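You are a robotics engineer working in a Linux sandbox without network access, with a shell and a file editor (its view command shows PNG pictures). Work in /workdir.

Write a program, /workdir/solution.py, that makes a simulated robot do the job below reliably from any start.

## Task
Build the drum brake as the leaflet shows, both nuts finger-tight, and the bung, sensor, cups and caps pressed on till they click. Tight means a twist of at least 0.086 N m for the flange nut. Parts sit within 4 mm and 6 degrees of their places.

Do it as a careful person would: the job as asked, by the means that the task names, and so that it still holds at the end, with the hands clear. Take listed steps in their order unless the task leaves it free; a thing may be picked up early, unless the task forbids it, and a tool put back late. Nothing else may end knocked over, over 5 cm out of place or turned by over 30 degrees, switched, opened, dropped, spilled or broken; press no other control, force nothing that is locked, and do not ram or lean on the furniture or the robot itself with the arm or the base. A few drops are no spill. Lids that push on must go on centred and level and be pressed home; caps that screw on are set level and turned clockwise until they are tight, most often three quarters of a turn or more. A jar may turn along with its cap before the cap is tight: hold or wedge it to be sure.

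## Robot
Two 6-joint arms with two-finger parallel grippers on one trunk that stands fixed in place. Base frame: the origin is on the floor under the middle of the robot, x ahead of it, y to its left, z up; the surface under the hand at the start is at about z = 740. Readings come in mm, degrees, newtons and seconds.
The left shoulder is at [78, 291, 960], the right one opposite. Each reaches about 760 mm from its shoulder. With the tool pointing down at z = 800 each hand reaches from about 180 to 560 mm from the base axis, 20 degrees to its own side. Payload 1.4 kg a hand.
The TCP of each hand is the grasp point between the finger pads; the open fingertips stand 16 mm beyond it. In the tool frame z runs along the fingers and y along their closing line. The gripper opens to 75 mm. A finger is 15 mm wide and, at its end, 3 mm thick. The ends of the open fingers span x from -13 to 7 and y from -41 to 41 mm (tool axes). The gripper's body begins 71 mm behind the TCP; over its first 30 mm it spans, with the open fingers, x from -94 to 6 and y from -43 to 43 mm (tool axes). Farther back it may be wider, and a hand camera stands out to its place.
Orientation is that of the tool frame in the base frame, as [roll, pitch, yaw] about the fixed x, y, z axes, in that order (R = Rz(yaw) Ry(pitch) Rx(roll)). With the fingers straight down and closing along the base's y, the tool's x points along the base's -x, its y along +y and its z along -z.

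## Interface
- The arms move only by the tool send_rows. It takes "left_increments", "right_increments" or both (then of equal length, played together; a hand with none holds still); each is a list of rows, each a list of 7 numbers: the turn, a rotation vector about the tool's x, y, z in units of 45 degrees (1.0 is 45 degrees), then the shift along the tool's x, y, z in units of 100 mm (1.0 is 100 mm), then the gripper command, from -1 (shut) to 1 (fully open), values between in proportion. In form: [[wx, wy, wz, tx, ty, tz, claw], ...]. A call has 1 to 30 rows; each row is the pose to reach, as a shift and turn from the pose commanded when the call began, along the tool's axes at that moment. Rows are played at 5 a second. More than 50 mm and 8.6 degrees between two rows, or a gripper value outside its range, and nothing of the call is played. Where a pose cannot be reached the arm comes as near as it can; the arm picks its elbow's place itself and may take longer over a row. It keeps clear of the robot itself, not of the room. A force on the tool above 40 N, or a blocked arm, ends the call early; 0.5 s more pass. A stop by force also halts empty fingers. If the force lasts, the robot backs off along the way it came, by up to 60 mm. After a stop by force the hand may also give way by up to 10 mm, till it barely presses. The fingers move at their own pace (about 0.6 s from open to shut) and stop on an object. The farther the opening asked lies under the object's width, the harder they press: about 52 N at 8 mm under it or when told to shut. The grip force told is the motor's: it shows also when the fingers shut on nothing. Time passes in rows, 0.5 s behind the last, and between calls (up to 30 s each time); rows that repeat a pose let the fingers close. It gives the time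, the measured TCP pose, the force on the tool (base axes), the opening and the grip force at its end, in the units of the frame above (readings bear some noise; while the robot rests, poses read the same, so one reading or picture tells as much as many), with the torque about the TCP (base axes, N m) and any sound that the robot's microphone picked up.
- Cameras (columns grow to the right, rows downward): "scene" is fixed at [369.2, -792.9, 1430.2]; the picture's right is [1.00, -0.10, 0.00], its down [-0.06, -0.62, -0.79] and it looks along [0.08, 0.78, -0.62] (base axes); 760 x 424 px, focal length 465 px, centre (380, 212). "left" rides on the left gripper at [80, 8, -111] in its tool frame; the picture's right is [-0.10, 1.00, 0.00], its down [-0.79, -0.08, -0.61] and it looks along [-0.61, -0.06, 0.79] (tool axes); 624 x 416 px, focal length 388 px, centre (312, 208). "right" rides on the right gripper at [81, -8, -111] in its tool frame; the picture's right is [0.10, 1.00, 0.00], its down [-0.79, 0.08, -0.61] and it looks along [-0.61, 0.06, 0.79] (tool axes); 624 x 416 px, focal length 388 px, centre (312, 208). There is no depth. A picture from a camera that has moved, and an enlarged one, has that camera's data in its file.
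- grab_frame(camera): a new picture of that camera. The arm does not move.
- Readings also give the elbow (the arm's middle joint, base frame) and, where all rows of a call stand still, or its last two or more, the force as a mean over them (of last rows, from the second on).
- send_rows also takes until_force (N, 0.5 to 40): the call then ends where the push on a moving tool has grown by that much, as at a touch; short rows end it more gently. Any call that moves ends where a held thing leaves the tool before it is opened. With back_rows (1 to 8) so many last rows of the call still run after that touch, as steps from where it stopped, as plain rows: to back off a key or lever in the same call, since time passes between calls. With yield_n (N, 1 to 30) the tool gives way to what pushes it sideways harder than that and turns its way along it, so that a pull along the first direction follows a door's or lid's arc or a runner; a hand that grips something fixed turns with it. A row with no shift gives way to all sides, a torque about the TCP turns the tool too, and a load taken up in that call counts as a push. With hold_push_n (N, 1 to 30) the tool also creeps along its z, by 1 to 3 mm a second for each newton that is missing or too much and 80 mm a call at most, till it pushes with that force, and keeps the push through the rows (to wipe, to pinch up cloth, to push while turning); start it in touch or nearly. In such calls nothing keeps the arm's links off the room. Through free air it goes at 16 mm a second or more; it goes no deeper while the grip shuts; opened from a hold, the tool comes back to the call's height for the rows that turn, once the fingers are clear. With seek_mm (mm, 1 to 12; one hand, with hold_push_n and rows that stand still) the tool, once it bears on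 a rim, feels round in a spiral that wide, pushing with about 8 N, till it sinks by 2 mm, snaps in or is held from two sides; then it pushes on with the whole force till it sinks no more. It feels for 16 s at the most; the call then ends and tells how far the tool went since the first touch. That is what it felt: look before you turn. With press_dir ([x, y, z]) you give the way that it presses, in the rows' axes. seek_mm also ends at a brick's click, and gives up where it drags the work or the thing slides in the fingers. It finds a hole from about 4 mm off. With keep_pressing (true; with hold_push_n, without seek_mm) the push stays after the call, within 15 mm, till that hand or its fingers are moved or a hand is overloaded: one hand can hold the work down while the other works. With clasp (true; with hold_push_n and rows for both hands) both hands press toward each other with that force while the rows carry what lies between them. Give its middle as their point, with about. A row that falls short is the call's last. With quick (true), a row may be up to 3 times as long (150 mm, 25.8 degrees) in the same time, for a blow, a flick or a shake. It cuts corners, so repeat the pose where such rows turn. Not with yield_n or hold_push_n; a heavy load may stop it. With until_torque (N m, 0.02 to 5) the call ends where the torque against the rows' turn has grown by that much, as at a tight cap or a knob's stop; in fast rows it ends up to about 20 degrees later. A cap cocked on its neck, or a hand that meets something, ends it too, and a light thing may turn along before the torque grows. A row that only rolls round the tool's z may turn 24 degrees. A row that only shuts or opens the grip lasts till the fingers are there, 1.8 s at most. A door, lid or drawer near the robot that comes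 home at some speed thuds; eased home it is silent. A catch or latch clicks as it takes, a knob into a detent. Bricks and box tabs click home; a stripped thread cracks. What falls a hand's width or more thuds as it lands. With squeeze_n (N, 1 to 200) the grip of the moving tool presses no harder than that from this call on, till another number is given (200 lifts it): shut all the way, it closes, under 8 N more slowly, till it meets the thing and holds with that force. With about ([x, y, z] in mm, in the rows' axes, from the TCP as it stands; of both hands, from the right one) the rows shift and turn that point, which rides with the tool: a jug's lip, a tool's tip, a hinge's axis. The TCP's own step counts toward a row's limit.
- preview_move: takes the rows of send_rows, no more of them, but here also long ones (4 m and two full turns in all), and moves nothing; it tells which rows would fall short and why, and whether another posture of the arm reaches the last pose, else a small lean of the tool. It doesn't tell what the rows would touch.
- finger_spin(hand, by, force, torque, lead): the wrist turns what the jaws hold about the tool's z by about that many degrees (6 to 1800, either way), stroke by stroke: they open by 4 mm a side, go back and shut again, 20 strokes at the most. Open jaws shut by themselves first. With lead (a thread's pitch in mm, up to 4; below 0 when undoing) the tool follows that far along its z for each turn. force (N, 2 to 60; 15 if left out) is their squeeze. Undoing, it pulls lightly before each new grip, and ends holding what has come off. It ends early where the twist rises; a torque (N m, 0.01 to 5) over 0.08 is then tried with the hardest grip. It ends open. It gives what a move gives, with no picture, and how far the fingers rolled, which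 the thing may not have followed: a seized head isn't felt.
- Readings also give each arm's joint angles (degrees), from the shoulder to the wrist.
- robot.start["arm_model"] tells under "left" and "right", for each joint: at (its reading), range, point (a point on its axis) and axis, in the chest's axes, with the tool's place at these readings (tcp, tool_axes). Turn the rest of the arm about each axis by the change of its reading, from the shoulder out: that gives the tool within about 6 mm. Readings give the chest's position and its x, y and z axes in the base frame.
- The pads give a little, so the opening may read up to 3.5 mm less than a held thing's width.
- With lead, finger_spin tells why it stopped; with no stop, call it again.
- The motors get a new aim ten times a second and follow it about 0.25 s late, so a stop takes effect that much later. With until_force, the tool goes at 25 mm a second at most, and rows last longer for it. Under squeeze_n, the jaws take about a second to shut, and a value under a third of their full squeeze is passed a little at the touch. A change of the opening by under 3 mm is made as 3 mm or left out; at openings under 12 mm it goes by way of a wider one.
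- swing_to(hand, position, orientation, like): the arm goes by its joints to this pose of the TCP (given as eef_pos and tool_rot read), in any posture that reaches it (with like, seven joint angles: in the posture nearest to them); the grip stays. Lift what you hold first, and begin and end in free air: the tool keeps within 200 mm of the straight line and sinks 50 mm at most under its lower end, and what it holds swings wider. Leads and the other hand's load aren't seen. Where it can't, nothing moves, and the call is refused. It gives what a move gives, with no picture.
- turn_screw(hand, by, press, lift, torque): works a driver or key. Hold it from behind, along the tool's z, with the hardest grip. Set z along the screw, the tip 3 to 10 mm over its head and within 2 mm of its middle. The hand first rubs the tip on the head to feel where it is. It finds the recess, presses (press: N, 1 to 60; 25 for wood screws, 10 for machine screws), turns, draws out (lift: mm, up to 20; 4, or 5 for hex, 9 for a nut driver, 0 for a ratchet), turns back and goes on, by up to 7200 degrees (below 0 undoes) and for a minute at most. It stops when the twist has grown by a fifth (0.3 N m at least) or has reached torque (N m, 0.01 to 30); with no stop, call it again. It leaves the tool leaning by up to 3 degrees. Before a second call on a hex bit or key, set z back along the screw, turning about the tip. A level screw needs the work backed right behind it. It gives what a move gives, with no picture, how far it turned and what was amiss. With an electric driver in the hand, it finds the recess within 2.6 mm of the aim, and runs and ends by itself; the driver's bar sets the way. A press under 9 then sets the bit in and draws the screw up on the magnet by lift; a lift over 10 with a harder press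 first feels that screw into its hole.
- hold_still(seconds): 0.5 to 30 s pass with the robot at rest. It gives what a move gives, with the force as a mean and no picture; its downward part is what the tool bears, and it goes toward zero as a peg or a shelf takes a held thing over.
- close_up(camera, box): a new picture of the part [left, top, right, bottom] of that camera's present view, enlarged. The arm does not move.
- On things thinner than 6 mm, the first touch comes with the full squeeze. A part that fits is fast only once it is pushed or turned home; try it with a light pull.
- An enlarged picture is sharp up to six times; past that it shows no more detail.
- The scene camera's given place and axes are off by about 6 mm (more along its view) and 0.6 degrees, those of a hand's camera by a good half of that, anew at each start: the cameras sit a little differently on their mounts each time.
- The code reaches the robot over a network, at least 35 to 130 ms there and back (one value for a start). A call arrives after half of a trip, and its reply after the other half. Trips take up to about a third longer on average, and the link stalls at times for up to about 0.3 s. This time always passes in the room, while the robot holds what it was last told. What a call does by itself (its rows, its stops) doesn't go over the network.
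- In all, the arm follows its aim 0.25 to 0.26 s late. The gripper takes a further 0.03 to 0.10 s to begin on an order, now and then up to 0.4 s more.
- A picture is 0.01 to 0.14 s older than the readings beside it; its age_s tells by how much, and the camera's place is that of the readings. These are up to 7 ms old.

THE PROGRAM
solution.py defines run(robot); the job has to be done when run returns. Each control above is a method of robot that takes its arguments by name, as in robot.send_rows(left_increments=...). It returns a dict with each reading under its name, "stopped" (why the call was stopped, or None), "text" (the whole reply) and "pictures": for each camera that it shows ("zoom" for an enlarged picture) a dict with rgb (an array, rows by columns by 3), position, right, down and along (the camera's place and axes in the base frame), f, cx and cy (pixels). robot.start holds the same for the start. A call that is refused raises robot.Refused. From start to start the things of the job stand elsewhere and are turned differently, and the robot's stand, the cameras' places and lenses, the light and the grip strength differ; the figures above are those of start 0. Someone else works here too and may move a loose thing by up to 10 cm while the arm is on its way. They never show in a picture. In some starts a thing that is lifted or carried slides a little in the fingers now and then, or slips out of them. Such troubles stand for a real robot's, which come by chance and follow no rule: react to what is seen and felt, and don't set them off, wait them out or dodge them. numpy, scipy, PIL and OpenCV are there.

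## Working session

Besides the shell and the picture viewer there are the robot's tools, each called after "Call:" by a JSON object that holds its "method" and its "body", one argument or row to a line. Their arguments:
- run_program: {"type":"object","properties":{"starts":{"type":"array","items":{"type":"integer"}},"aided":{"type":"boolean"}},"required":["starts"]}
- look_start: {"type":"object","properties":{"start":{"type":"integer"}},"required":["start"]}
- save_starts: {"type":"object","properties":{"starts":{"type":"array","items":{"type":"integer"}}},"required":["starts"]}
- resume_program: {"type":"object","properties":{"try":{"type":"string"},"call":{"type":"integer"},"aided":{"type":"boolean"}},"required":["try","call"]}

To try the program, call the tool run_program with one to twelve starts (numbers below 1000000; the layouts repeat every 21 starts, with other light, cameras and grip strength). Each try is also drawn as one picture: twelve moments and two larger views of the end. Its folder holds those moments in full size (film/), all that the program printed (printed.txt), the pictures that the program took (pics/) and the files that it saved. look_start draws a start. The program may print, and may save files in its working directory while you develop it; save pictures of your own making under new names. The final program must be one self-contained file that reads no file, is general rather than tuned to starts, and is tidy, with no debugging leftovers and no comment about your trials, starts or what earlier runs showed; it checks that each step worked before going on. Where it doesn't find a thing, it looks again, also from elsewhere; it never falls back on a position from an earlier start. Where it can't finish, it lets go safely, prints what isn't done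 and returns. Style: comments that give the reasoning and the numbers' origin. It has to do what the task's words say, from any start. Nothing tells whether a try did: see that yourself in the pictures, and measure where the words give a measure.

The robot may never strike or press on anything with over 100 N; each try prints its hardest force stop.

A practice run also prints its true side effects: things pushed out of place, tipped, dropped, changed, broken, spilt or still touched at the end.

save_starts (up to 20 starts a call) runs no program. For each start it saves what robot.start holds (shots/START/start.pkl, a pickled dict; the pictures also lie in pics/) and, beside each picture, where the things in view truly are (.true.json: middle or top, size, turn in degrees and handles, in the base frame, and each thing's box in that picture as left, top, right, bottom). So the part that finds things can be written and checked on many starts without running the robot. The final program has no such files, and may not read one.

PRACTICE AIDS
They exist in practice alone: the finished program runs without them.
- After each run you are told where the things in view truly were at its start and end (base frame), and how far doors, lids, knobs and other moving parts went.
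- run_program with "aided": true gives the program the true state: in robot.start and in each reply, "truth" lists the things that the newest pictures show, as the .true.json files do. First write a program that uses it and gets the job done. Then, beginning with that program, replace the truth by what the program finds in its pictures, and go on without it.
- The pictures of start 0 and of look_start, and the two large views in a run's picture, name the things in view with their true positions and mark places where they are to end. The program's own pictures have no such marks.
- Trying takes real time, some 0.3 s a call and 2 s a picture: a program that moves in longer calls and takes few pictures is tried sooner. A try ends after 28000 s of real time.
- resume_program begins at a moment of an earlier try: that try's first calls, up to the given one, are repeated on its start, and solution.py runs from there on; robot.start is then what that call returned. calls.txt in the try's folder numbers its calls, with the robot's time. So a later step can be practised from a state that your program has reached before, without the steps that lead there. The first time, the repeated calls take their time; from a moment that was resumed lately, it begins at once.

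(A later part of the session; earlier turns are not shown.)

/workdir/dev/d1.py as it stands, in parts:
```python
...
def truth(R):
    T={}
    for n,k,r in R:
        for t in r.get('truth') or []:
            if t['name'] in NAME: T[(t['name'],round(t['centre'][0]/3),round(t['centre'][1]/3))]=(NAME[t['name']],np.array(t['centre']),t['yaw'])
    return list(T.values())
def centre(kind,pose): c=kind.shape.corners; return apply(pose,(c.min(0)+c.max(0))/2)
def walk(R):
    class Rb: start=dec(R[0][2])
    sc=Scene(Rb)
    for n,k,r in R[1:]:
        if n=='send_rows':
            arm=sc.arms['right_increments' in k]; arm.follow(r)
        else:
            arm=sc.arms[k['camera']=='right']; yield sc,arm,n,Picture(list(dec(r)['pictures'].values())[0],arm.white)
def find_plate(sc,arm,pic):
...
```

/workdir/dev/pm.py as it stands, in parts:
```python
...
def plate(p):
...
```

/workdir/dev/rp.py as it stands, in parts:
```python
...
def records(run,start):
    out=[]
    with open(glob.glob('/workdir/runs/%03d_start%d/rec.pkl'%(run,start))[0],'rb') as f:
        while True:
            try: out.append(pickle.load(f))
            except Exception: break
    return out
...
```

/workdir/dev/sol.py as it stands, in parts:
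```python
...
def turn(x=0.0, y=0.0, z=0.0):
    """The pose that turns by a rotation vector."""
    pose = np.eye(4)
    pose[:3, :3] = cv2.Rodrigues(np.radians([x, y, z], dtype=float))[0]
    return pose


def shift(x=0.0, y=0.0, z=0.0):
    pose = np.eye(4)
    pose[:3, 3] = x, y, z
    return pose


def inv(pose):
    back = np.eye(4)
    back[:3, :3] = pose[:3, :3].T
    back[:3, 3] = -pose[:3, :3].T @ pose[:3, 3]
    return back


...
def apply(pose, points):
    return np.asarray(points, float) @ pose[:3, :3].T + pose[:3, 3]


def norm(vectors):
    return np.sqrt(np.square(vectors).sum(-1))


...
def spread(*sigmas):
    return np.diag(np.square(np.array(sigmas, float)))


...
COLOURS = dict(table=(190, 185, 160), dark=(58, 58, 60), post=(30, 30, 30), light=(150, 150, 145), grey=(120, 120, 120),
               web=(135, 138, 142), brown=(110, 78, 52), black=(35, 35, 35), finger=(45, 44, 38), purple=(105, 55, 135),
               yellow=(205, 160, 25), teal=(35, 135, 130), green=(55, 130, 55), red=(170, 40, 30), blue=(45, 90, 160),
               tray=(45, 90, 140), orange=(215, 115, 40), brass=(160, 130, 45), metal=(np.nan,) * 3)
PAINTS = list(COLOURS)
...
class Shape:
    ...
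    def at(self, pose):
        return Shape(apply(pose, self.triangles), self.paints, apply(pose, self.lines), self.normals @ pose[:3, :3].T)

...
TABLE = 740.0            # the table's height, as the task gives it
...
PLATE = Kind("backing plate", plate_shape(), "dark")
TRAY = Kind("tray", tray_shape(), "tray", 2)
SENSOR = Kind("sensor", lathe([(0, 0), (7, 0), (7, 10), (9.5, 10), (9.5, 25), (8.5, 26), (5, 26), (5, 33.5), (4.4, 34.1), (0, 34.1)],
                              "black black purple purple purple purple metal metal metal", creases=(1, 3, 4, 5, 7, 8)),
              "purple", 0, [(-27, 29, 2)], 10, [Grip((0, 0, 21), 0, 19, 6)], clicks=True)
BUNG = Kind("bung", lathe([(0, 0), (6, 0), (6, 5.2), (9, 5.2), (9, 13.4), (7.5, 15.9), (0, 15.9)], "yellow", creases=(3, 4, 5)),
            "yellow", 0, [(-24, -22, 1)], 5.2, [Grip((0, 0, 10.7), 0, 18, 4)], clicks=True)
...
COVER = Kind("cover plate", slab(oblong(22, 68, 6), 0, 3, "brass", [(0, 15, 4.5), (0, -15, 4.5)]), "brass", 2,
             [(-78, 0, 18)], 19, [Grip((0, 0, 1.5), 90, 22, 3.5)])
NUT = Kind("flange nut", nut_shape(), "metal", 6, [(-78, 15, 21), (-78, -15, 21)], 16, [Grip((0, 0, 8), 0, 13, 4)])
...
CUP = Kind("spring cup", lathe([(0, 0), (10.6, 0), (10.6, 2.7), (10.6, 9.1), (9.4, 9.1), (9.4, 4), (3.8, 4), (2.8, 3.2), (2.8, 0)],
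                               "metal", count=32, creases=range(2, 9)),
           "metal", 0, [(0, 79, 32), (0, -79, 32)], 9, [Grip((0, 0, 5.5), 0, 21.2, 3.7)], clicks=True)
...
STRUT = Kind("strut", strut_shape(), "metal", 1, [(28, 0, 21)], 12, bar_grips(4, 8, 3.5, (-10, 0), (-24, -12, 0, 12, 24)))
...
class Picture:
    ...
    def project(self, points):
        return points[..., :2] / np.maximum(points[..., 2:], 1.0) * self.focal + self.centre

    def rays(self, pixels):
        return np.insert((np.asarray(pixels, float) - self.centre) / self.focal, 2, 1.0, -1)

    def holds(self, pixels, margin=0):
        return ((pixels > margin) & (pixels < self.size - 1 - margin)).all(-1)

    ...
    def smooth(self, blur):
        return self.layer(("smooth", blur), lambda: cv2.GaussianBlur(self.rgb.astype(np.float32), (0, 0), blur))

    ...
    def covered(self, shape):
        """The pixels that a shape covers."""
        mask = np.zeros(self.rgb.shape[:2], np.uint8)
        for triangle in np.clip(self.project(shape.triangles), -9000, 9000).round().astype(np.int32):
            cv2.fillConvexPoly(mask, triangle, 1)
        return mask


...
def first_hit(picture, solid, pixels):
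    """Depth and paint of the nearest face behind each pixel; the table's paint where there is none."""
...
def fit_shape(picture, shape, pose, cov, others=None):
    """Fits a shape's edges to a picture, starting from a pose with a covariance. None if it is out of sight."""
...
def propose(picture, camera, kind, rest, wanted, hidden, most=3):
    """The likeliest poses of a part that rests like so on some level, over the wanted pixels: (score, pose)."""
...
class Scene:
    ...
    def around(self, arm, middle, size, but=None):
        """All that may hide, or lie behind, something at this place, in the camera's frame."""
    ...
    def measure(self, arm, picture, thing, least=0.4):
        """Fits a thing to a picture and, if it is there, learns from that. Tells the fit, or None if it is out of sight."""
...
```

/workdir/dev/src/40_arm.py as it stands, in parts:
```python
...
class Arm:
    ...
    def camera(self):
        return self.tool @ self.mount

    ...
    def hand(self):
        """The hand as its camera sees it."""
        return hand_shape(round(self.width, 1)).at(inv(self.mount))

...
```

```bash
cd /workdir/dev && cat > d5.py <<'E'
from d4 import *
S={}
def grab(sc,arm,pic,k,pose,s):
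    seen=k.shape.at(pose); px=pic.project(seen.corners); lo=np.maximum(px.min(0),2).astype(int); hi=np.minimum(px.max(0),pic.size-3).astype(int)
    st=1 if np.prod(hi-lo)<5000 else 2 if np.prod(hi-lo)<20000 else 3
    X,Y=np.meshgrid(np.arange(lo[0],hi[0],st),np.arange(lo[1],hi[1],st))
    if X.size<20: return
    G=np.c_[X.ravel(),Y.ravel()].astype(float)
    d,p=first_hit(pic,seen,G); d2,_=first_hit(pic,sc.around(arm,apply(arm.camera,pose[:3,3]),100,sc.plate if k is PLATE else None),G); p[d2<d]=255
    p=p.reshape(X.shape).astype(np.uint8); ok=cv2.erode(p,np.ones((3,3)))==cv2.dilate(p,np.ones((3,3)))
    f=np.log((pic.smooth(.7)[Y,X]+8)/(pic.white+8))
    for j in np.unique(p[ok]):
        if 0<j<255: m=f[ok&(p==j)]; S.setdefault((PAINTS[j],k.name),[]).append(m[np.random.randint(len(m),size=60)])
for s in range(11):
    R=records(11,s); T=truth(R); i=0
    for sc,arm,n,pic in walk(R):
        if n!='grab_frame': continue
        if sc.plate is None: find_plate(sc,arm,pic)
        f=sc.measure(arm,pic,sc.plate); i+=1
        if f and f.quality>.7 and i%3==0: grab(sc,arm,pic,PLATE,f.pose,s)
        if (i-1)%10<3: continue
        hidden=cv2.dilate(pic.covered(arm.hand()),np.ones((5,5),np.uint8))
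        for k,c,yaw in T:
            if k in(NUT,CUP): continue
            P=turn(z=yaw+90); P[:3,3]=c-centre(k,P); px=pic.project(apply(inv(arm.camera),c))
            if not pic.holds(px,10) or hidden[int(px[1]),int(px[0])]: continue
            h=fit_shape(pic,k.shape,inv(arm.camera)@P,spread(7,7,1.5,.5,.5,2),sc.around(arm,c,100))
            if h and h.quality>.62:
                grab(sc,arm,pic,k,h.pose,s)
                if k is COVER:
                    g=fit_shape(pic,TRAY.shape,h.pose@shift(80.5,0,-13),spread(2,2,1,.5,.5,1),arm.hand())
                    if g and g.quality>.6: sc2=g.pose; grab(sc,arm,pic,TRAY,g.pose,s)
        for k in(SENSOR,BUNG):
            for sc_,P in propose(pic,arm.camera,k,shift(z=TABLE),hidden==0,hidden,1):
                h=fit_shape(pic,k.shape,inv(arm.camera)@P,spread(2,2,1.5,.5,.5,2),arm.hand())
                if sc_>.5 and h and h.quality>.72: grab(sc,arm,pic,k,h.pose,s)
        # table samples
        G=np.random.rand(300,2)*pic.size*(1,.8); ry=pic.rays(G)@arm.camera[:3,:3].T; W=arm.camera[:3,3]+ry*(TABLE-arm.camera[2,3])/ry[:,2:]
        ok=(W[:,0]>330)&(W[:,0]<640)&(np.abs(W[:,1])<400)&(hidden[G[:,1].astype(int),G[:,0].astype(int)]==0)&(norm(W[:,:2]-sc.plate.pose[:2,3])>140)
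        for k,c,yaw in T: ok&=norm(W[:,:2]-c[:2])>norm(k.shape.corners).max()+(60 if k in(COVER,STRUT) else 12)
        S.setdefault(('table',''),[]).append(np.log((pic.smooth(.7)[G[ok,1].astype(int),G[ok,0].astype(int)]+8)/(pic.white+8)))
pickle.dump(S,open('/tmp/d5.pkl','wb'))
for (p,k),v in sorted(S.items()):
    v=np.concatenate(v); b=v.mean(1); h=v-b[:,None]; m=np.median(h,0)
    print('%-7s %-16s %5d'%(p,k,len(v)),'rgb',np.round(np.exp(m+np.median(b))*(np.array(COLOURS['table'])+8)-8),'bright',np.percentile(b,[5,25,50,75,95]),'|hue| %.2f'%norm(m),'dev',np.percentile(norm(h-m),[50,80,95]))
E
python3 d5.py
```

```text
black   sensor            1260 rgb [35. 32. 27.] bright [-1.84 -1.66 -1.56 -1.4  -1.19] |hue| 0.03 dev [0.04 0.07 0.1 ]
black   wheel cylinder    1380 rgb [34. 34. 32.] bright [-1.95 -1.63 -1.5  -1.32 -1.06] |hue| 0.09 dev [0.03 0.05 0.12]
blue    blue spring       1860 rgb [ 45.  69. 113.] bright [-1.2  -1.   -0.85 -0.7  -0.53] |hue| 0.70 dev [0.06 0.14 0.37]
brass   cover plate        660 rgb [153. 128.  53.] bright [-0.86 -0.6  -0.52 -0.45 -0.23] |hue| 0.61 dev [0.08 0.19 0.35]
brass   handbrake lever    540 rgb [145. 119.  44.] bright [-1.12 -0.78 -0.62 -0.51 -0.44] |hue| 0.70 dev [0.1  0.23 0.53]
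brass   strut             1260 rgb [134. 119.  67.] bright [-1.31 -0.82 -0.52 -0.22  0.17] |hue| 0.36 dev [0.15 0.3  0.45]
brown   leading shoe      2760 rgb [83. 71. 55.] bright [-1.31 -1.06 -0.89 -0.63 -0.44] |hue| 0.15 dev [0.03 0.06 0.11]
brown   trailing shoe     2700 rgb [67. 56. 39.] bright [-1.47 -1.26 -1.12 -0.8  -0.45] |hue| 0.21 dev [0.06 0.1  0.13]
dark    backing plate     1860 rgb [50. 50. 49.] bright [-1.54 -1.32 -1.17 -1.04 -0.9 ] |hue| 0.11 dev [0.02 0.04 0.07]
green   hold-down spring  3360 rgb [46. 77. 45.] bright [-1.74 -1.31 -1.09 -0.88 -0.64] |hue| 0.35 dev [0.07 0.13 0.2 ]
grey    anchor block       840 rgb [112. 111. 107.] bright [-1.51 -0.86 -0.46 -0.35 -0.22] |hue| 0.09 dev [0.01 0.06 0.1 ]
grey    wheel cylinder    1380 rgb [110. 110. 107.] bright [-0.92 -0.63 -0.46 -0.34 -0.22] |hue| 0.10 dev [0.02 0.04 0.07]
light   backing plate     1620 rgb [128. 122.  98.] bright [-0.57 -0.47 -0.41 -0.34 -0.25] |hue| 0.06 dev [0.03 0.06 0.11]
metal   backing plate     1740 rgb [95. 93. 83.] bright [-1.64 -1.26 -0.64 -0.31  0.07] |hue| 0.03 dev [0.06 0.1  0.19]
metal   handbrake lever    540 rgb [101.  94.  76.] bright [-1.13 -0.77 -0.64 -0.47 -0.26] |hue| 0.07 dev [0.2  0.33 0.53]
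metal   leading shoe      2520 rgb [96. 95. 87.] bright [-1.1  -0.8  -0.62 -0.4  -0.13] |hue| 0.05 dev [0.04 0.08 0.13]
metal   pawl              1380 rgb [128.  86.  54.] bright [-0.99 -0.84 -0.72 -0.61 -0.35] |hue| 0.44 dev [0.28 0.39 0.48]
metal   sensor            1560 rgb [135. 132. 131.] bright [-0.86 -0.6  -0.29  0.16  0.32] |hue| 0.11 dev [0.05 0.14 0.23]
metal   strut             1260 rgb [126. 126. 118.] bright [-0.99 -0.66 -0.35 -0.06  0.18] |hue| 0.08 dev [0.06 0.19 0.36]
metal   trailing shoe     2520 rgb [92. 91. 81.] bright [-1.14 -0.82 -0.66 -0.46 -0.21] |hue| 0.03 dev [0.05 0.09 0.14]
metal   wheel cylinder    1380 rgb [132. 130. 120.] bright [-0.86 -0.55 -0.32 -0.08  0.15] |hue| 0.06 dev [0.05 0.07 0.11]
orange  pawl              1380 rgb [192. 120.  51.] bright [-1.14 -0.63 -0.48 -0.4  -0.29] |hue| 0.76 dev [0.08 0.16 0.3 ]
post    backing plate     1860 rgb [24. 24. 22.] bright [-2.37 -2.03 -1.78 -1.5  -1.25] |hue| 0.08 dev [0.04 0.07 0.09]
purple  sensor            1560 rgb [84. 61. 96.] bright [-1.04 -0.89 -0.76 -0.58 -0.38] |hue| 0.38 dev [0.07 0.11 0.19]
red     red spring        2100 rgb [124.  47.  39.] bright [-1.4  -1.18 -0.98 -0.78 -0.62] |hue| 0.70 dev [0.07 0.15 0.34]
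table                     5251 rgb [178. 173. 148.] bright [-0.33 -0.17 -0.07  0.01  0.1 ] |hue| 0.01 dev [0.01 0.02 0.05]
teal    pivot cap         2760 rgb [ 60. 122. 117.] bright [-1.15 -0.85 -0.58 -0.41 -0.23] |hue| 0.60 dev [0.12 0.23 0.33]
tray    tray               660 rgb [ 59.  91. 130.] bright [-1.45 -0.88 -0.65 -0.53 -0.37] |hue| 0.62 dev [0.06 0.57 1.24]
web     leading shoe      3060 rgb [128. 130. 125.] bright [-0.85 -0.4  -0.31 -0.23 -0.08] |hue| 0.10 dev [0.02 0.04 0.07]
web     trailing shoe     2940 rgb [132. 134. 131.] bright [-0.67 -0.38 -0.28 -0.17  0.07] |hue| 0.11 dev [0.02 0.04 0.07]
yellow  bung              1020 rgb [182. 154.  40.] bright [-1.1  -0.65 -0.49 -0.38 -0.13] |hue| 0.94 dev [0.08 0.19 0.32]
```

```bash
cd /workdir; ls dev dev/src; cat dev/build.py; cat dev/src/10_geo.py
```

```text
dev:
ba0.py
build.py
c6.py
d1.py
d2.py
d3.py
d4.py
d5.py
e1.py
e2.py
e3.py
e4.py
e5.py
e6.py
f1.py
f2.py
fitdev.py
geo.py
k1.py
k2.py
k3.py
k4.py
k5.py
l1.py
m_fix.py
m_shoe.py
m_shoe2.py
m_small.py
m_tray.py
p1.py
p2.py
p3.py
pm.py
rec.py
rp.py
s1.py
sol.py
src
t.py
t1.py
u.py
xlib.py

dev/src:
10_geo.py
20_parts.py
30_vision.py
40_arm.py
50_scene.py
"""build.py [tail.py]  -> solution.py (src/*.py + optional dev tail)"""
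import glob,sys
text=''.join(open(f).read() for f in sorted(glob.glob('/workdir/dev/src/*.py')))
open('/workdir/dev/sol.py','w').write(text)
if len(sys.argv)>1:
    if sys.argv[1]!='final':
        for t in sys.argv[1:]: text+='\n\n'+open('/workdir/dev/'+t).read()
    open('/workdir/solution.py','w').write(text)
print(len(text.split('\n')),'lines')
"""Builds the drum brake of the leaflet with two soft arms and their hand cameras.

The arms' readings are off by millimetres and degrees, while the parts fit their pins within a millimetre. So every
part is known by its shape, and its pose is measured by fitting the shape's edges to the hand cameras' pictures. One
Kalman filter holds the parts' poses together with the arms' errors. Each part is then picked with a grasp that is
planned for both ends of its way, steered over its seat by eye, lowered, pressed or screwed home, and checked.

Lengths are in mm, angles in degrees, forces in N. Poses are 4 x 4 matrices.
"""
from dataclasses import dataclass, field
from functools import cached_property, lru_cache

import cv2
import numpy as np
from scipy.linalg import block_diag
from scipy.spatial import ConvexHull, Delaunay
from scipy.spatial.transform import Rotation

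# ---------------------------------------------------------------- poses

UP = np.array([0.0, 0.0, 1.0])


def turn(x=0.0, y=0.0, z=0.0):
    """The pose that turns by a rotation vector."""
    pose = np.eye(4)
    pose[:3, :3] = cv2.Rodrigues(np.radians([x, y, z], dtype=float))[0]
    return pose


def shift(x=0.0, y=0.0, z=0.0):
    pose = np.eye(4)
    pose[:3, 3] = x, y, z
    return pose


def inv(pose):
    back = np.eye(4)
    back[:3, :3] = pose[:3, :3].T
    back[:3, 3] = -pose[:3, :3].T @ pose[:3, 3]
    return back


def from_twist(twist):
    """A small motion, given as three shifts and a rotation vector, as a pose."""
    return shift(*twist[:3]) @ turn(*twist[3:])


def from_twists(twists):
    poses = np.tile(np.eye(4), (len(twists), 1, 1))
    poses[:, :3, :3] = Rotation.from_rotvec(twists[:, 3:], degrees=True).as_matrix()
    poses[:, :3, 3] = twists[:, :3]
    return poses


def to_twist(pose):
    return np.r_[pose[:3, 3], Rotation.from_matrix(pose[:3, :3]).as_rotvec(degrees=True)]


def carry(pose):
    """The 6 x 6 matrix that takes a twist from a pose's own frame into the frame that the pose is given in."""
    rot, out = pose[:3, :3], np.zeros((6, 6))
    out[:3, :3] = out[3:, 3:] = rot
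    out[:3, 3:] = np.cross(pose[:3, 3], rot, axisb=0, axisc=0) * np.pi / 180
    return out


def apply(pose, points):
    return np.asarray(points, float) @ pose[:3, :3].T + pose[:3, 3]


def norm(vectors):
    return np.sqrt(np.square(vectors).sum(-1))


def unit(vectors):
    return vectors / (norm(vectors)[..., None] + 1e-12)


def heading(pose):
    return np.degrees(np.arctan2(pose[1, 0], pose[0, 0]))


def lean(pose):
    """The angle between a pose's z axis and that of the frame it is given in."""
    return np.degrees(np.arccos(np.clip(pose[2, 2], -1, 1)))


def wrap(angle, period=360.0):
    return (angle + period / 2) % period - period / 2


def spread(*sigmas):
    return np.diag(np.square(np.array(sigmas, float)))


# ---------------------------------------------------------------- shapes

# Rough colours under neutral light. Bare metal mirrors whatever is around it, so it has none.
COLOURS = dict(table=(190, 185, 160), dark=(58, 58, 60), post=(30, 30, 30), light=(150, 150, 145), grey=(120, 120, 120),
               web=(135, 138, 142), brown=(110, 78, 52), black=(35, 35, 35), finger=(45, 44, 38), purple=(105, 55, 135),
               yellow=(205, 160, 25), teal=(35, 135, 130), green=(55, 130, 55), red=(170, 40, 30), blue=(45, 90, 160),
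               tray=(45, 90, 140), orange=(215, 115, 40), brass=(160, 130, 45), metal=(np.nan,) * 3)
PAINTS = list(COLOURS)
PALETTE = np.array(list(COLOURS.values()), float)


class Shape:
    """Triangles, which hide things, and line pieces, which may show as edges.

    A line has the normals of the two faces beside it if it shows only as an outline, and zeros if it is a crease."""

    def __init__(self, triangles, paints, lines, normals):
        self.triangles, self.paints, self.lines, self.normals = triangles, paints, lines, normals

    def __add__(self, other):
        return Shape(*(np.concatenate([getattr(self, name), getattr(other, name)])
                       for name in ("triangles", "paints", "lines", "normals")))

    def __radd__(self, zero):
        return self

    def at(self, pose):
        return Shape(apply(pose, self.triangles), self.paints, apply(pose, self.lines), self.normals @ pose[:3, :3].T)

    def mirrored(self):
        flip = np.array([1.0, -1.0, 1.0])
        return Shape((self.triangles * flip)[:, ::-1], self.paints, self.lines * flip, self.normals * flip)

    def plain(self):
        """The same solid without edges to look for."""
        return Shape(self.triangles, self.paints, self.lines[:0], self.normals[:0])

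    @cached_property
    def corners(self):
        points = self.triangles.reshape(-1, 3)
        return points[ConvexHull(points).vertices]

    @cached_property
    def cloud(self):
        """Points all over the surface, about 2 mm apart."""
        steps = np.ceil(norm(self.triangles - np.roll(self.triangles, 1, 1)).max(1) / 2).astype(int)
        points = []
        for count in np.unique(steps[steps > 0]):
            shares = np.array([(i, j, count - i - j) for i in range(count + 1) for j in range(count + 1 - i)]) / count
            points.append((shares @ self.triangles[steps == count]).reshape(-1, 3))
        points = np.concatenate(points)
        return points[np.unique(np.round(points / 2) @ (1e6, 1e3, 1), return_index=True)[1]]


def loft(rings, paint, creases=None):
    """The skin over a stack of closed rings of points, anticlockwise seen from above and listed upwards.

    There is one paint, or one for each band between two rings; creases names the rings that show as edges."""
    rings = np.asarray(rings, float)
    ahead = np.roll(rings, -1, 1)
    a, b, c, d = rings[:-1], ahead[:-1], ahead[1:], rings[1:]
    normal = unit(np.cross(c - a, d - b))
    beside = np.stack([normal, np.roll(normal, 1, 1)], 2)
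    beside[(beside[:, :, 0] * beside[:, :, 1]).sum(-1) < np.cos(np.radians(32))] = 0
    around = np.stack([rings, ahead], 2)[slice(None) if creases is None else list(creases)].reshape(-1, 2, 3)
    names = np.broadcast_to([PAINTS.index(name) for name in paint.split()], len(a))
    return Shape(np.stack([np.stack([a, b, c], 2), np.stack([a, c, d], 2)], 2).reshape(-1, 3, 3),
                 np.repeat(names, 2 * rings.shape[1]),
                 np.concatenate([around, np.stack([a, d], 2).reshape(-1, 2, 3)]),
                 np.concatenate([np.zeros_like(around), beside.reshape(-1, 2, 3)]))


def arc(radius, first=0.0, last=345.0, count=24, x=0.0, y=0.0):
    angles = np.radians(np.linspace(first, last, count))
    return np.c_[x + radius * np.cos(angles), y + radius * np.sin(angles)]


def level(outline, z):
    return np.c_[outline, np.full(len(outline), z)]


def lathe(profile, paint, x=0.0, y=0.0, count=24, creases=None):
    """A turned piece. The profile of (radius, height) runs up the outside and down the inside."""
    return loft([level(arc(r, 0, 360 - 360 / count, count, x, y), z) for r, z in profile], paint, creases)


def slab(outline, low, high, paint, holes=()):
    """A flat piece with an anticlockwise outline and round holes (x, y, radius)."""
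    outline = np.asarray(outline, float)
    bores = [arc(r, x=x, y=y)[::-1] for x, y, r in holes]
    walls = sum(loft([level(rim, low), level(rim, high)], paint) for rim in [outline] + bores)
    # Points along the long sides keep the triangles of the faces inside the outline.
    sides = [np.linspace(a, b, int(norm(b - a) / 10) + 1, endpoint=False)
             for a, b in zip(outline, np.roll(outline, -1, 0))]
    points = np.concatenate(sides + bores)
    faces = points[Delaunay(points).simplices]
    faces = faces[[cv2.pointPolygonTest(outline.astype(np.float32), tuple(middle), False) > 0
                   and all(norm(middle - (x, y)) > r for x, y, r in holes) for middle in faces.mean(1)]]
    faces = np.concatenate([np.insert(faces, 2, high, 2), np.insert(faces[:, ::-1], 2, low, 2)])
    return walls + Shape(faces, np.full(len(faces), PAINTS.index(paint)), walls.lines[:0], walls.normals[:0])


def oblong(length, width, corner=0.0, x=0.0, y=0.0):
    """The outline of a rectangle, with round corners if wanted."""
    return np.concatenate([arc(corner, 90 * k, 90 * k + 90, 5 if corner else 1,
                               x + sx * (length / 2 - corner), y + sy * (width / 2 - corner))
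                           for k, (sx, sy) in enumerate([(1, 1), (-1, 1), (-1, -1), (1, -1)])])


def band(inner, outer, first, last, low, high, paint):
    """A curved wall between two radii and two angles."""
    section = np.array([(inner, low), (inner, high), (outer, high), (outer, low)], float)
    angles = np.linspace(first, last, 25)
    rings = [apply(turn(z=angle), np.insert(section, 1, 0, 1)) for angle in angles]
    return loft([np.tile(rings[0].mean(0), (4, 1))] + rings + [np.tile(rings[-1].mean(0), (4, 1))], paint, (1, -2))


def pin(x, y, radius, low, high):
    return lathe([(radius, low), (radius, high - 1.1), (radius - 1.1, high), (0, high)], "metal", x, y, 18)
```

```bash
cd /workdir/dev; cat src/20_parts.py
```

```text
# ---------------------------------------------------------------- the brake's parts
# All sizes were measured in enlarged pictures of the parts, the seats in the leaflet's drawings. The plate's frame
# has its origin in the middle of the plate's floor and its x axis towards the wheel cylinder's socket.

TABLE = 740.0            # the table's height, as the task gives it
FLOOR = TABLE + 28.0     # the plate's floor, on its pedestal
RAILS = TABLE + 13.0     # the top of the rails that flat parts lie on in the tray
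ALONG_Y = turn(x=-90)    # lays a turned piece down


def plate_shape():
    shape = lathe([(113, -5.3), (113, 8.2), (110.7, 8.2), (110.7, 0), (0, 0)], "post dark post dark", count=72)
    shape += lathe([(15.7, 0), (15.7, 4.3), (0, 4.3)], "metal light", count=36)
    for x, y, outer, inner, top in ((-27, 29, 11, 7.15, 12.2), (-24, -22, 10, 6.2, 6.2)):
        shape += lathe([(outer, 0), (outer, top - 0.5), (outer - 0.5, top), (inner + 1.25, top), (inner, top - 1.25),
                        (inner, 0)], "dark light light light dark", x, y, creases=(1, 4))
    side = pin(-78, 15, 4, 0, 37) + pin(0, 79, 2.5, 0, 41)
    for x, y in ((-77, 34), (-12, 62), (72, 48)):
        side += lathe([(4.8, 0), (4.8, 14), (3.8, 15), (0, 15)], "post post dark", x, y, 18, (0, 2))
    outer, inner = oblong(33, 35, x=72), oblong(26.8, 28.8, x=72)
    socket = loft([level(outer, 0), level(outer, 6), level(inner, 6), level(inner, 0)], "dark light dark", (1, 2))
    return shape + side + side.mirrored() + socket


def tray_shape():
    return slab(oblong(194, 120), 0, 3, "tray") + sum(
        slab(oblong(192, 5, y=y), 3, 13, "tray") for y in (-56.5, -14, 14, 56.5))


def cylinder_shape():
    end = [(0, -38), (4, -38), (5, -37), (5, -33), (9.9, -33), (13.6, -24), (13, -24)]
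    body = lathe(end + [(r, -z) for r, z in end[::-1]],
                 "metal metal metal black black black grey black black black metal metal metal",
                 count=32, creases=(1, 4, 5, 8, 9, 12))
    return body.at(shift(z=20.4) @ ALONG_Y) + slab(oblong(26, 28, 1), 0, 10, "grey")


def shoe_shape(third_pin):
    """A shoe as it sits on the plate's left side."""
    inner = [(-68, 25.2), (-62, 34), (-45, 36), (-28, 46), (0, 52), (26, 48), (42, 42), (60, 39.1)]
    return (slab(np.r_[arc(93.5, 25.2, 164.2, 25), inner], 15, 18, "web", [(0, 79, 3.15)])
            + band(93.5, 95.5, 32.2, 147.8, 0, 33, "web") + band(95.5, 100, 35, 145, 1, 32, "brown")
            + pin(48, 60, 3, 18, 30.5) + pin(-57, 44, 3, 18, 29.5) + pin(*third_pin, 3, 18, 26.5))


def nut_shape():
    hexagon = [level(arc(r / np.cos(np.pi / 6), 0, 300, 6), z) for r, z in ((6.4, 1.6), (6.4, 11.4), (6, 11.8), (3.4, 11.8))]
    return (lathe([(0, 0), (8.25, 0), (8.25, 1.6), (6.4, 3)], "metal", creases=(1, 2)) + loft(hexagon, "metal", (1, 2))
            + lathe([(4.8, 11.8), (4.3, 11.8), (4.3, 0)], "metal", creases=(1, 2)))


def pawl_shape():
    outline = np.r_[arc(7.45, -78, 102, 7, 48, 60), [(29.9, 64.6)], arc(6.1, 60, 215, 6, 16, 66), [(11.6, 58), (7.7, 51.2)],
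                    arc(4.4, 180, 360, 7, 12.1, 27.2), [(16.4, 48.5), (19.4, 53.7), (24.6, 50.4), (28.3, 49.6)]]
    return slab(outline, 0, 3, "orange", [(48, 60, 3.5), (16, 66, 3.5)]) + pin(28, 57, 3, 3, 15)


def lever_shape():
    outline = np.r_[arc(7.4, -94, 86, 7, 48, -60), [(30, -50), (-28.6, -47)], arc(7.3, 50, 230, 7, -41, -44),
                    [(-36.5, -59.8), (-32.4, -61.6), (29.3, -64.8)]]
    return (slab(outline, 0, 3, "brass", [(48, -60, 3.5), (-32, -54, 3.5)]) + pin(28, -57, 3, 3, 15)
            + slab(oblong(10, 2.4, 0, -41.3, -41), 3, 13.5, "brass"))


def strut_shape():
    fork = slab([(7, 44.2), (7, 64), (3.9, 64), (3.9, 52.4), (-3.9, 52.4), (-3.9, 64), (-7, 64), (-7, 44.2)], 0, 8, "metal")
    rod = (lathe([(4, -44.2), (4, 44.2)], "metal", creases=())
           + lathe([(4, 24), (9.5, 24), (9.5, 28), (4, 28)], "brass", creases=(1, 2)))
    return rod.at(shift(z=4) @ ALONG_Y) + fork + fork.at(turn(z=180))


def spring_shape(span, coil, paint):
    """A return spring: a close-wound coil between two flat eyes."""
    end = (lathe([(6.5, 0), (6.5, 2.2), (4.3, 2.2), (4.3, 0)], paint, y=span / 2)
           + slab(oblong(2.2, (span - coil) / 2 - 6, y=(span + coil) / 4 - 3), 0, 2.2, paint).plain())
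    body = lathe([(0, -coil / 2), (5.9, -coil / 2), (5.9, coil / 2), (0, coil / 2)], paint, creases=(1, 2))
    return body.at(shift(z=6) @ ALONG_Y) + end + end.mirrored()


@dataclass
class Grip:
    """A way to hold a part, in the part's frame."""
    point: tuple            # midway between the pads
    yaw: float              # 0 closes along y
    width: float
    sink: float             # how far the fingertips reach below the point
    swings: tuple = (0,)    # turns out of the level that the closing line may take, on a round bar
    cost: float = 0.0       # how much less welcome it is than the best grip


@dataclass(eq=False)
class Kind:
    """One sort of part. Its own frame has its origin on the underside, and the plate's axes when it is seated."""
    name: str
    shape: Shape
    paint: str              # the colour to look for
    symmetry: int = 1       # equal poses in one turn; 0 if it is round
    seats: list = field(default_factory=list)
    travel: float = 0.0     # how far above the seat it first meets its pin or hole
    grips: list = field(default_factory=list)
    clicks: bool = False

    def turns(self, step=15):
        """The turns that leave it looking the same."""
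        return [turn(z=angle) for angle in np.arange(0, 360, 360 / self.symmetry if self.symmetry else step)]


def in_place(name, shape, paint, origin, **more):
    """A kind whose shape is given in the plate's frame."""
    return Kind(name, shape.at(shift(-origin[0], -origin[1])), paint, 1, [origin], **more)


def rim_grips(side):
    return [Grip((96.75 * np.cos(np.radians(angle)), side * (96.75 * np.sin(np.radians(angle)) - 70), 27),
                 side * (angle - 90), 6.5, 7, cost=abs(angle - 90) / 15) for angle in range(70, 111, 10)]


def pin_grips(x, y):
    return [Grip((x, y, 10), yaw, 6, 5.5) for yaw in range(0, 180, 15)]


def bar_grips(z, width, sink, places, swings):
    return [Grip((0, y, z), 90, width, sink, swings, abs(y) / 15) for y in places]


PLATE = Kind("backing plate", plate_shape(), "dark")
TRAY = Kind("tray", tray_shape(), "tray", 2)
SENSOR = Kind("sensor", lathe([(0, 0), (7, 0), (7, 10), (9.5, 10), (9.5, 25), (8.5, 26), (5, 26), (5, 33.5), (4.4, 34.1), (0, 34.1)],
                              "black black purple purple purple purple metal metal metal", creases=(1, 3, 4, 5, 7, 8)),
              "purple", 0, [(-27, 29, 2)], 10, [Grip((0, 0, 21), 0, 19, 6)], clicks=True)
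BUNG = Kind("bung", lathe([(0, 0), (6, 0), (6, 5.2), (9, 5.2), (9, 13.4), (7.5, 15.9), (0, 15.9)], "yellow", creases=(3, 4, 5)),
            "yellow", 0, [(-24, -22, 1)], 5.2, [Grip((0, 0, 10.7), 0, 18, 4)], clicks=True)
BLOCK = Kind("anchor block", slab(oblong(20, 48, 3), 0, 18, "grey", [(0, 15, 4.3), (0, -15, 4.3)]), "grey", 2,
             [(-78, 0, 0)], 37, [Grip((0, 0, 12), 90, 20, 7), Grip((0, 0, 12), 0, 48, 7, cost=0.5)])
CYLINDER = Kind("wheel cylinder", cylinder_shape(), "grey", 2, [(72, 0, 0)], 6,
                bar_grips(20.4, 26, 6, (0,), (-24, -12, 0, 12, 24)))
LEADING = in_place("leading shoe", shoe_shape((16, 66)), "web", (0, 70, 0), travel=26, grips=rim_grips(1))
TRAILING = in_place("trailing shoe", shoe_shape((-32, 54)).mirrored(), "web", (0, -70, 0), travel=26, grips=rim_grips(-1))
COVER = Kind("cover plate", slab(oblong(22, 68, 6), 0, 3, "brass", [(0, 15, 4.5), (0, -15, 4.5)]), "brass", 2,
             [(-78, 0, 18)], 19, [Grip((0, 0, 1.5), 90, 22, 3.5)])
NUT = Kind("flange nut", nut_shape(), "metal", 6, [(-78, 15, 21), (-78, -15, 21)], 16, [Grip((0, 0, 8), 0, 13, 4)])
GREEN = Kind("hold-down spring", lathe([(8.3, 0.8), (8.3, 13.2), (6.6, 13.2), (6.6, 0.8)], "green"), "green", 0,
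             [(0, 79, 18), (0, -79, 18)], 23, [Grip((0, 0, 8), 0, 16.6, 5)])
CUP = Kind("spring cup", lathe([(0, 0), (10.6, 0), (10.6, 2.7), (10.6, 9.1), (9.4, 9.1), (9.4, 4), (3.8, 4), (2.8, 3.2), (2.8, 0)],
                               "metal", count=32, creases=range(2, 9)),
           "metal", 0, [(0, 79, 32), (0, -79, 32)], 9, [Grip((0, 0, 5.5), 0, 21.2, 3.7)], clicks=True)
PAWL = in_place("pawl", pawl_shape(), "orange", (28, 57, 18), travel=12.5, grips=pin_grips(0, 0))
LEVER = in_place("handbrake lever", lever_shape(), "brass", (8, -56, 18), travel=12.5, grips=pin_grips(20, -1))
STRUT = Kind("strut", strut_shape(), "metal", 1, [(28, 0, 21)], 12, bar_grips(4, 8, 3.5, (-10, 0), (-24, -12, 0, 12, 24)))
RED = Kind("red spring", spring_shape(120, 64, "red"), "red", 2, [(48, 0, 21)], 9.5,
           bar_grips(6, 11.8, 4, (0,), (-12, 0, 12)) + [Grip((0, 0, 7), 0, 64, 4, cost=2)])
BLUE = Kind("blue spring", spring_shape(88, 46, "blue"), "blue", 2, [(-57, 0, 18)], 11.5,
            bar_grips(6, 11.8, 4, (0,), (-12, 0, 12)) + [Grip((0, 0, 7), 0, 46, 4, cost=2)])
CAP = Kind("pivot cap", lathe([(0, 0), (7, 0), (7, 9), (6, 10), (0, 10)], "teal", creases=(1, 2, 3)), "teal", 0,
           [(48, 60, 23.2), (48, -60, 23.2)], 7.3, [Grip((0, 0, 6), 0, 14, 3.5)], clicks=True)

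# The leaflet's order.
STEPS = [SENSOR, BUNG, BLOCK, CYLINDER, LEADING, TRAILING, COVER, NUT, GREEN, CUP, PAWL, LEVER, STRUT, RED, BLUE, CAP]

# ---------------------------------------------------------------- the hand, in the tool's frame

# Sections through a finger, measured in the hand cameras' pictures: z, x of its front and back, and the distance of its
# outer and inner face from the pad's plane.
FINGER = np.array([(-68, 9.7, -94, 21.5, 2.2), (-52, 9.7, -78, 21.5, 2.2), (-28, 6.8, -46.9, 14.9, 2.4),
                   (-10.5, 6.8, -27.9, 7.5, 0.8), (14.5, 6.7, -6.8, 3.05, 0), (16, 6.8, -4.3, 2.75, 0)])
FINGER_RINGS = np.array([[(front, inner, z), (front, outer, z), (back, outer, z), (back, inner, z)]
                         for z, front, back, outer, inner in FINGER])
FINGER_SHAPE = loft(FINGER_RINGS, "finger", (5,))
BODY_SHAPE = slab(oblong(102, 130, x=-43), -90, -57, "finger").plain()


@lru_cache(maxsize=8)
def hand_shape(width):
    finger = FINGER_SHAPE.at(shift(y=width / 2))
    return finger + finger.mirrored() + BODY_SHAPE
```

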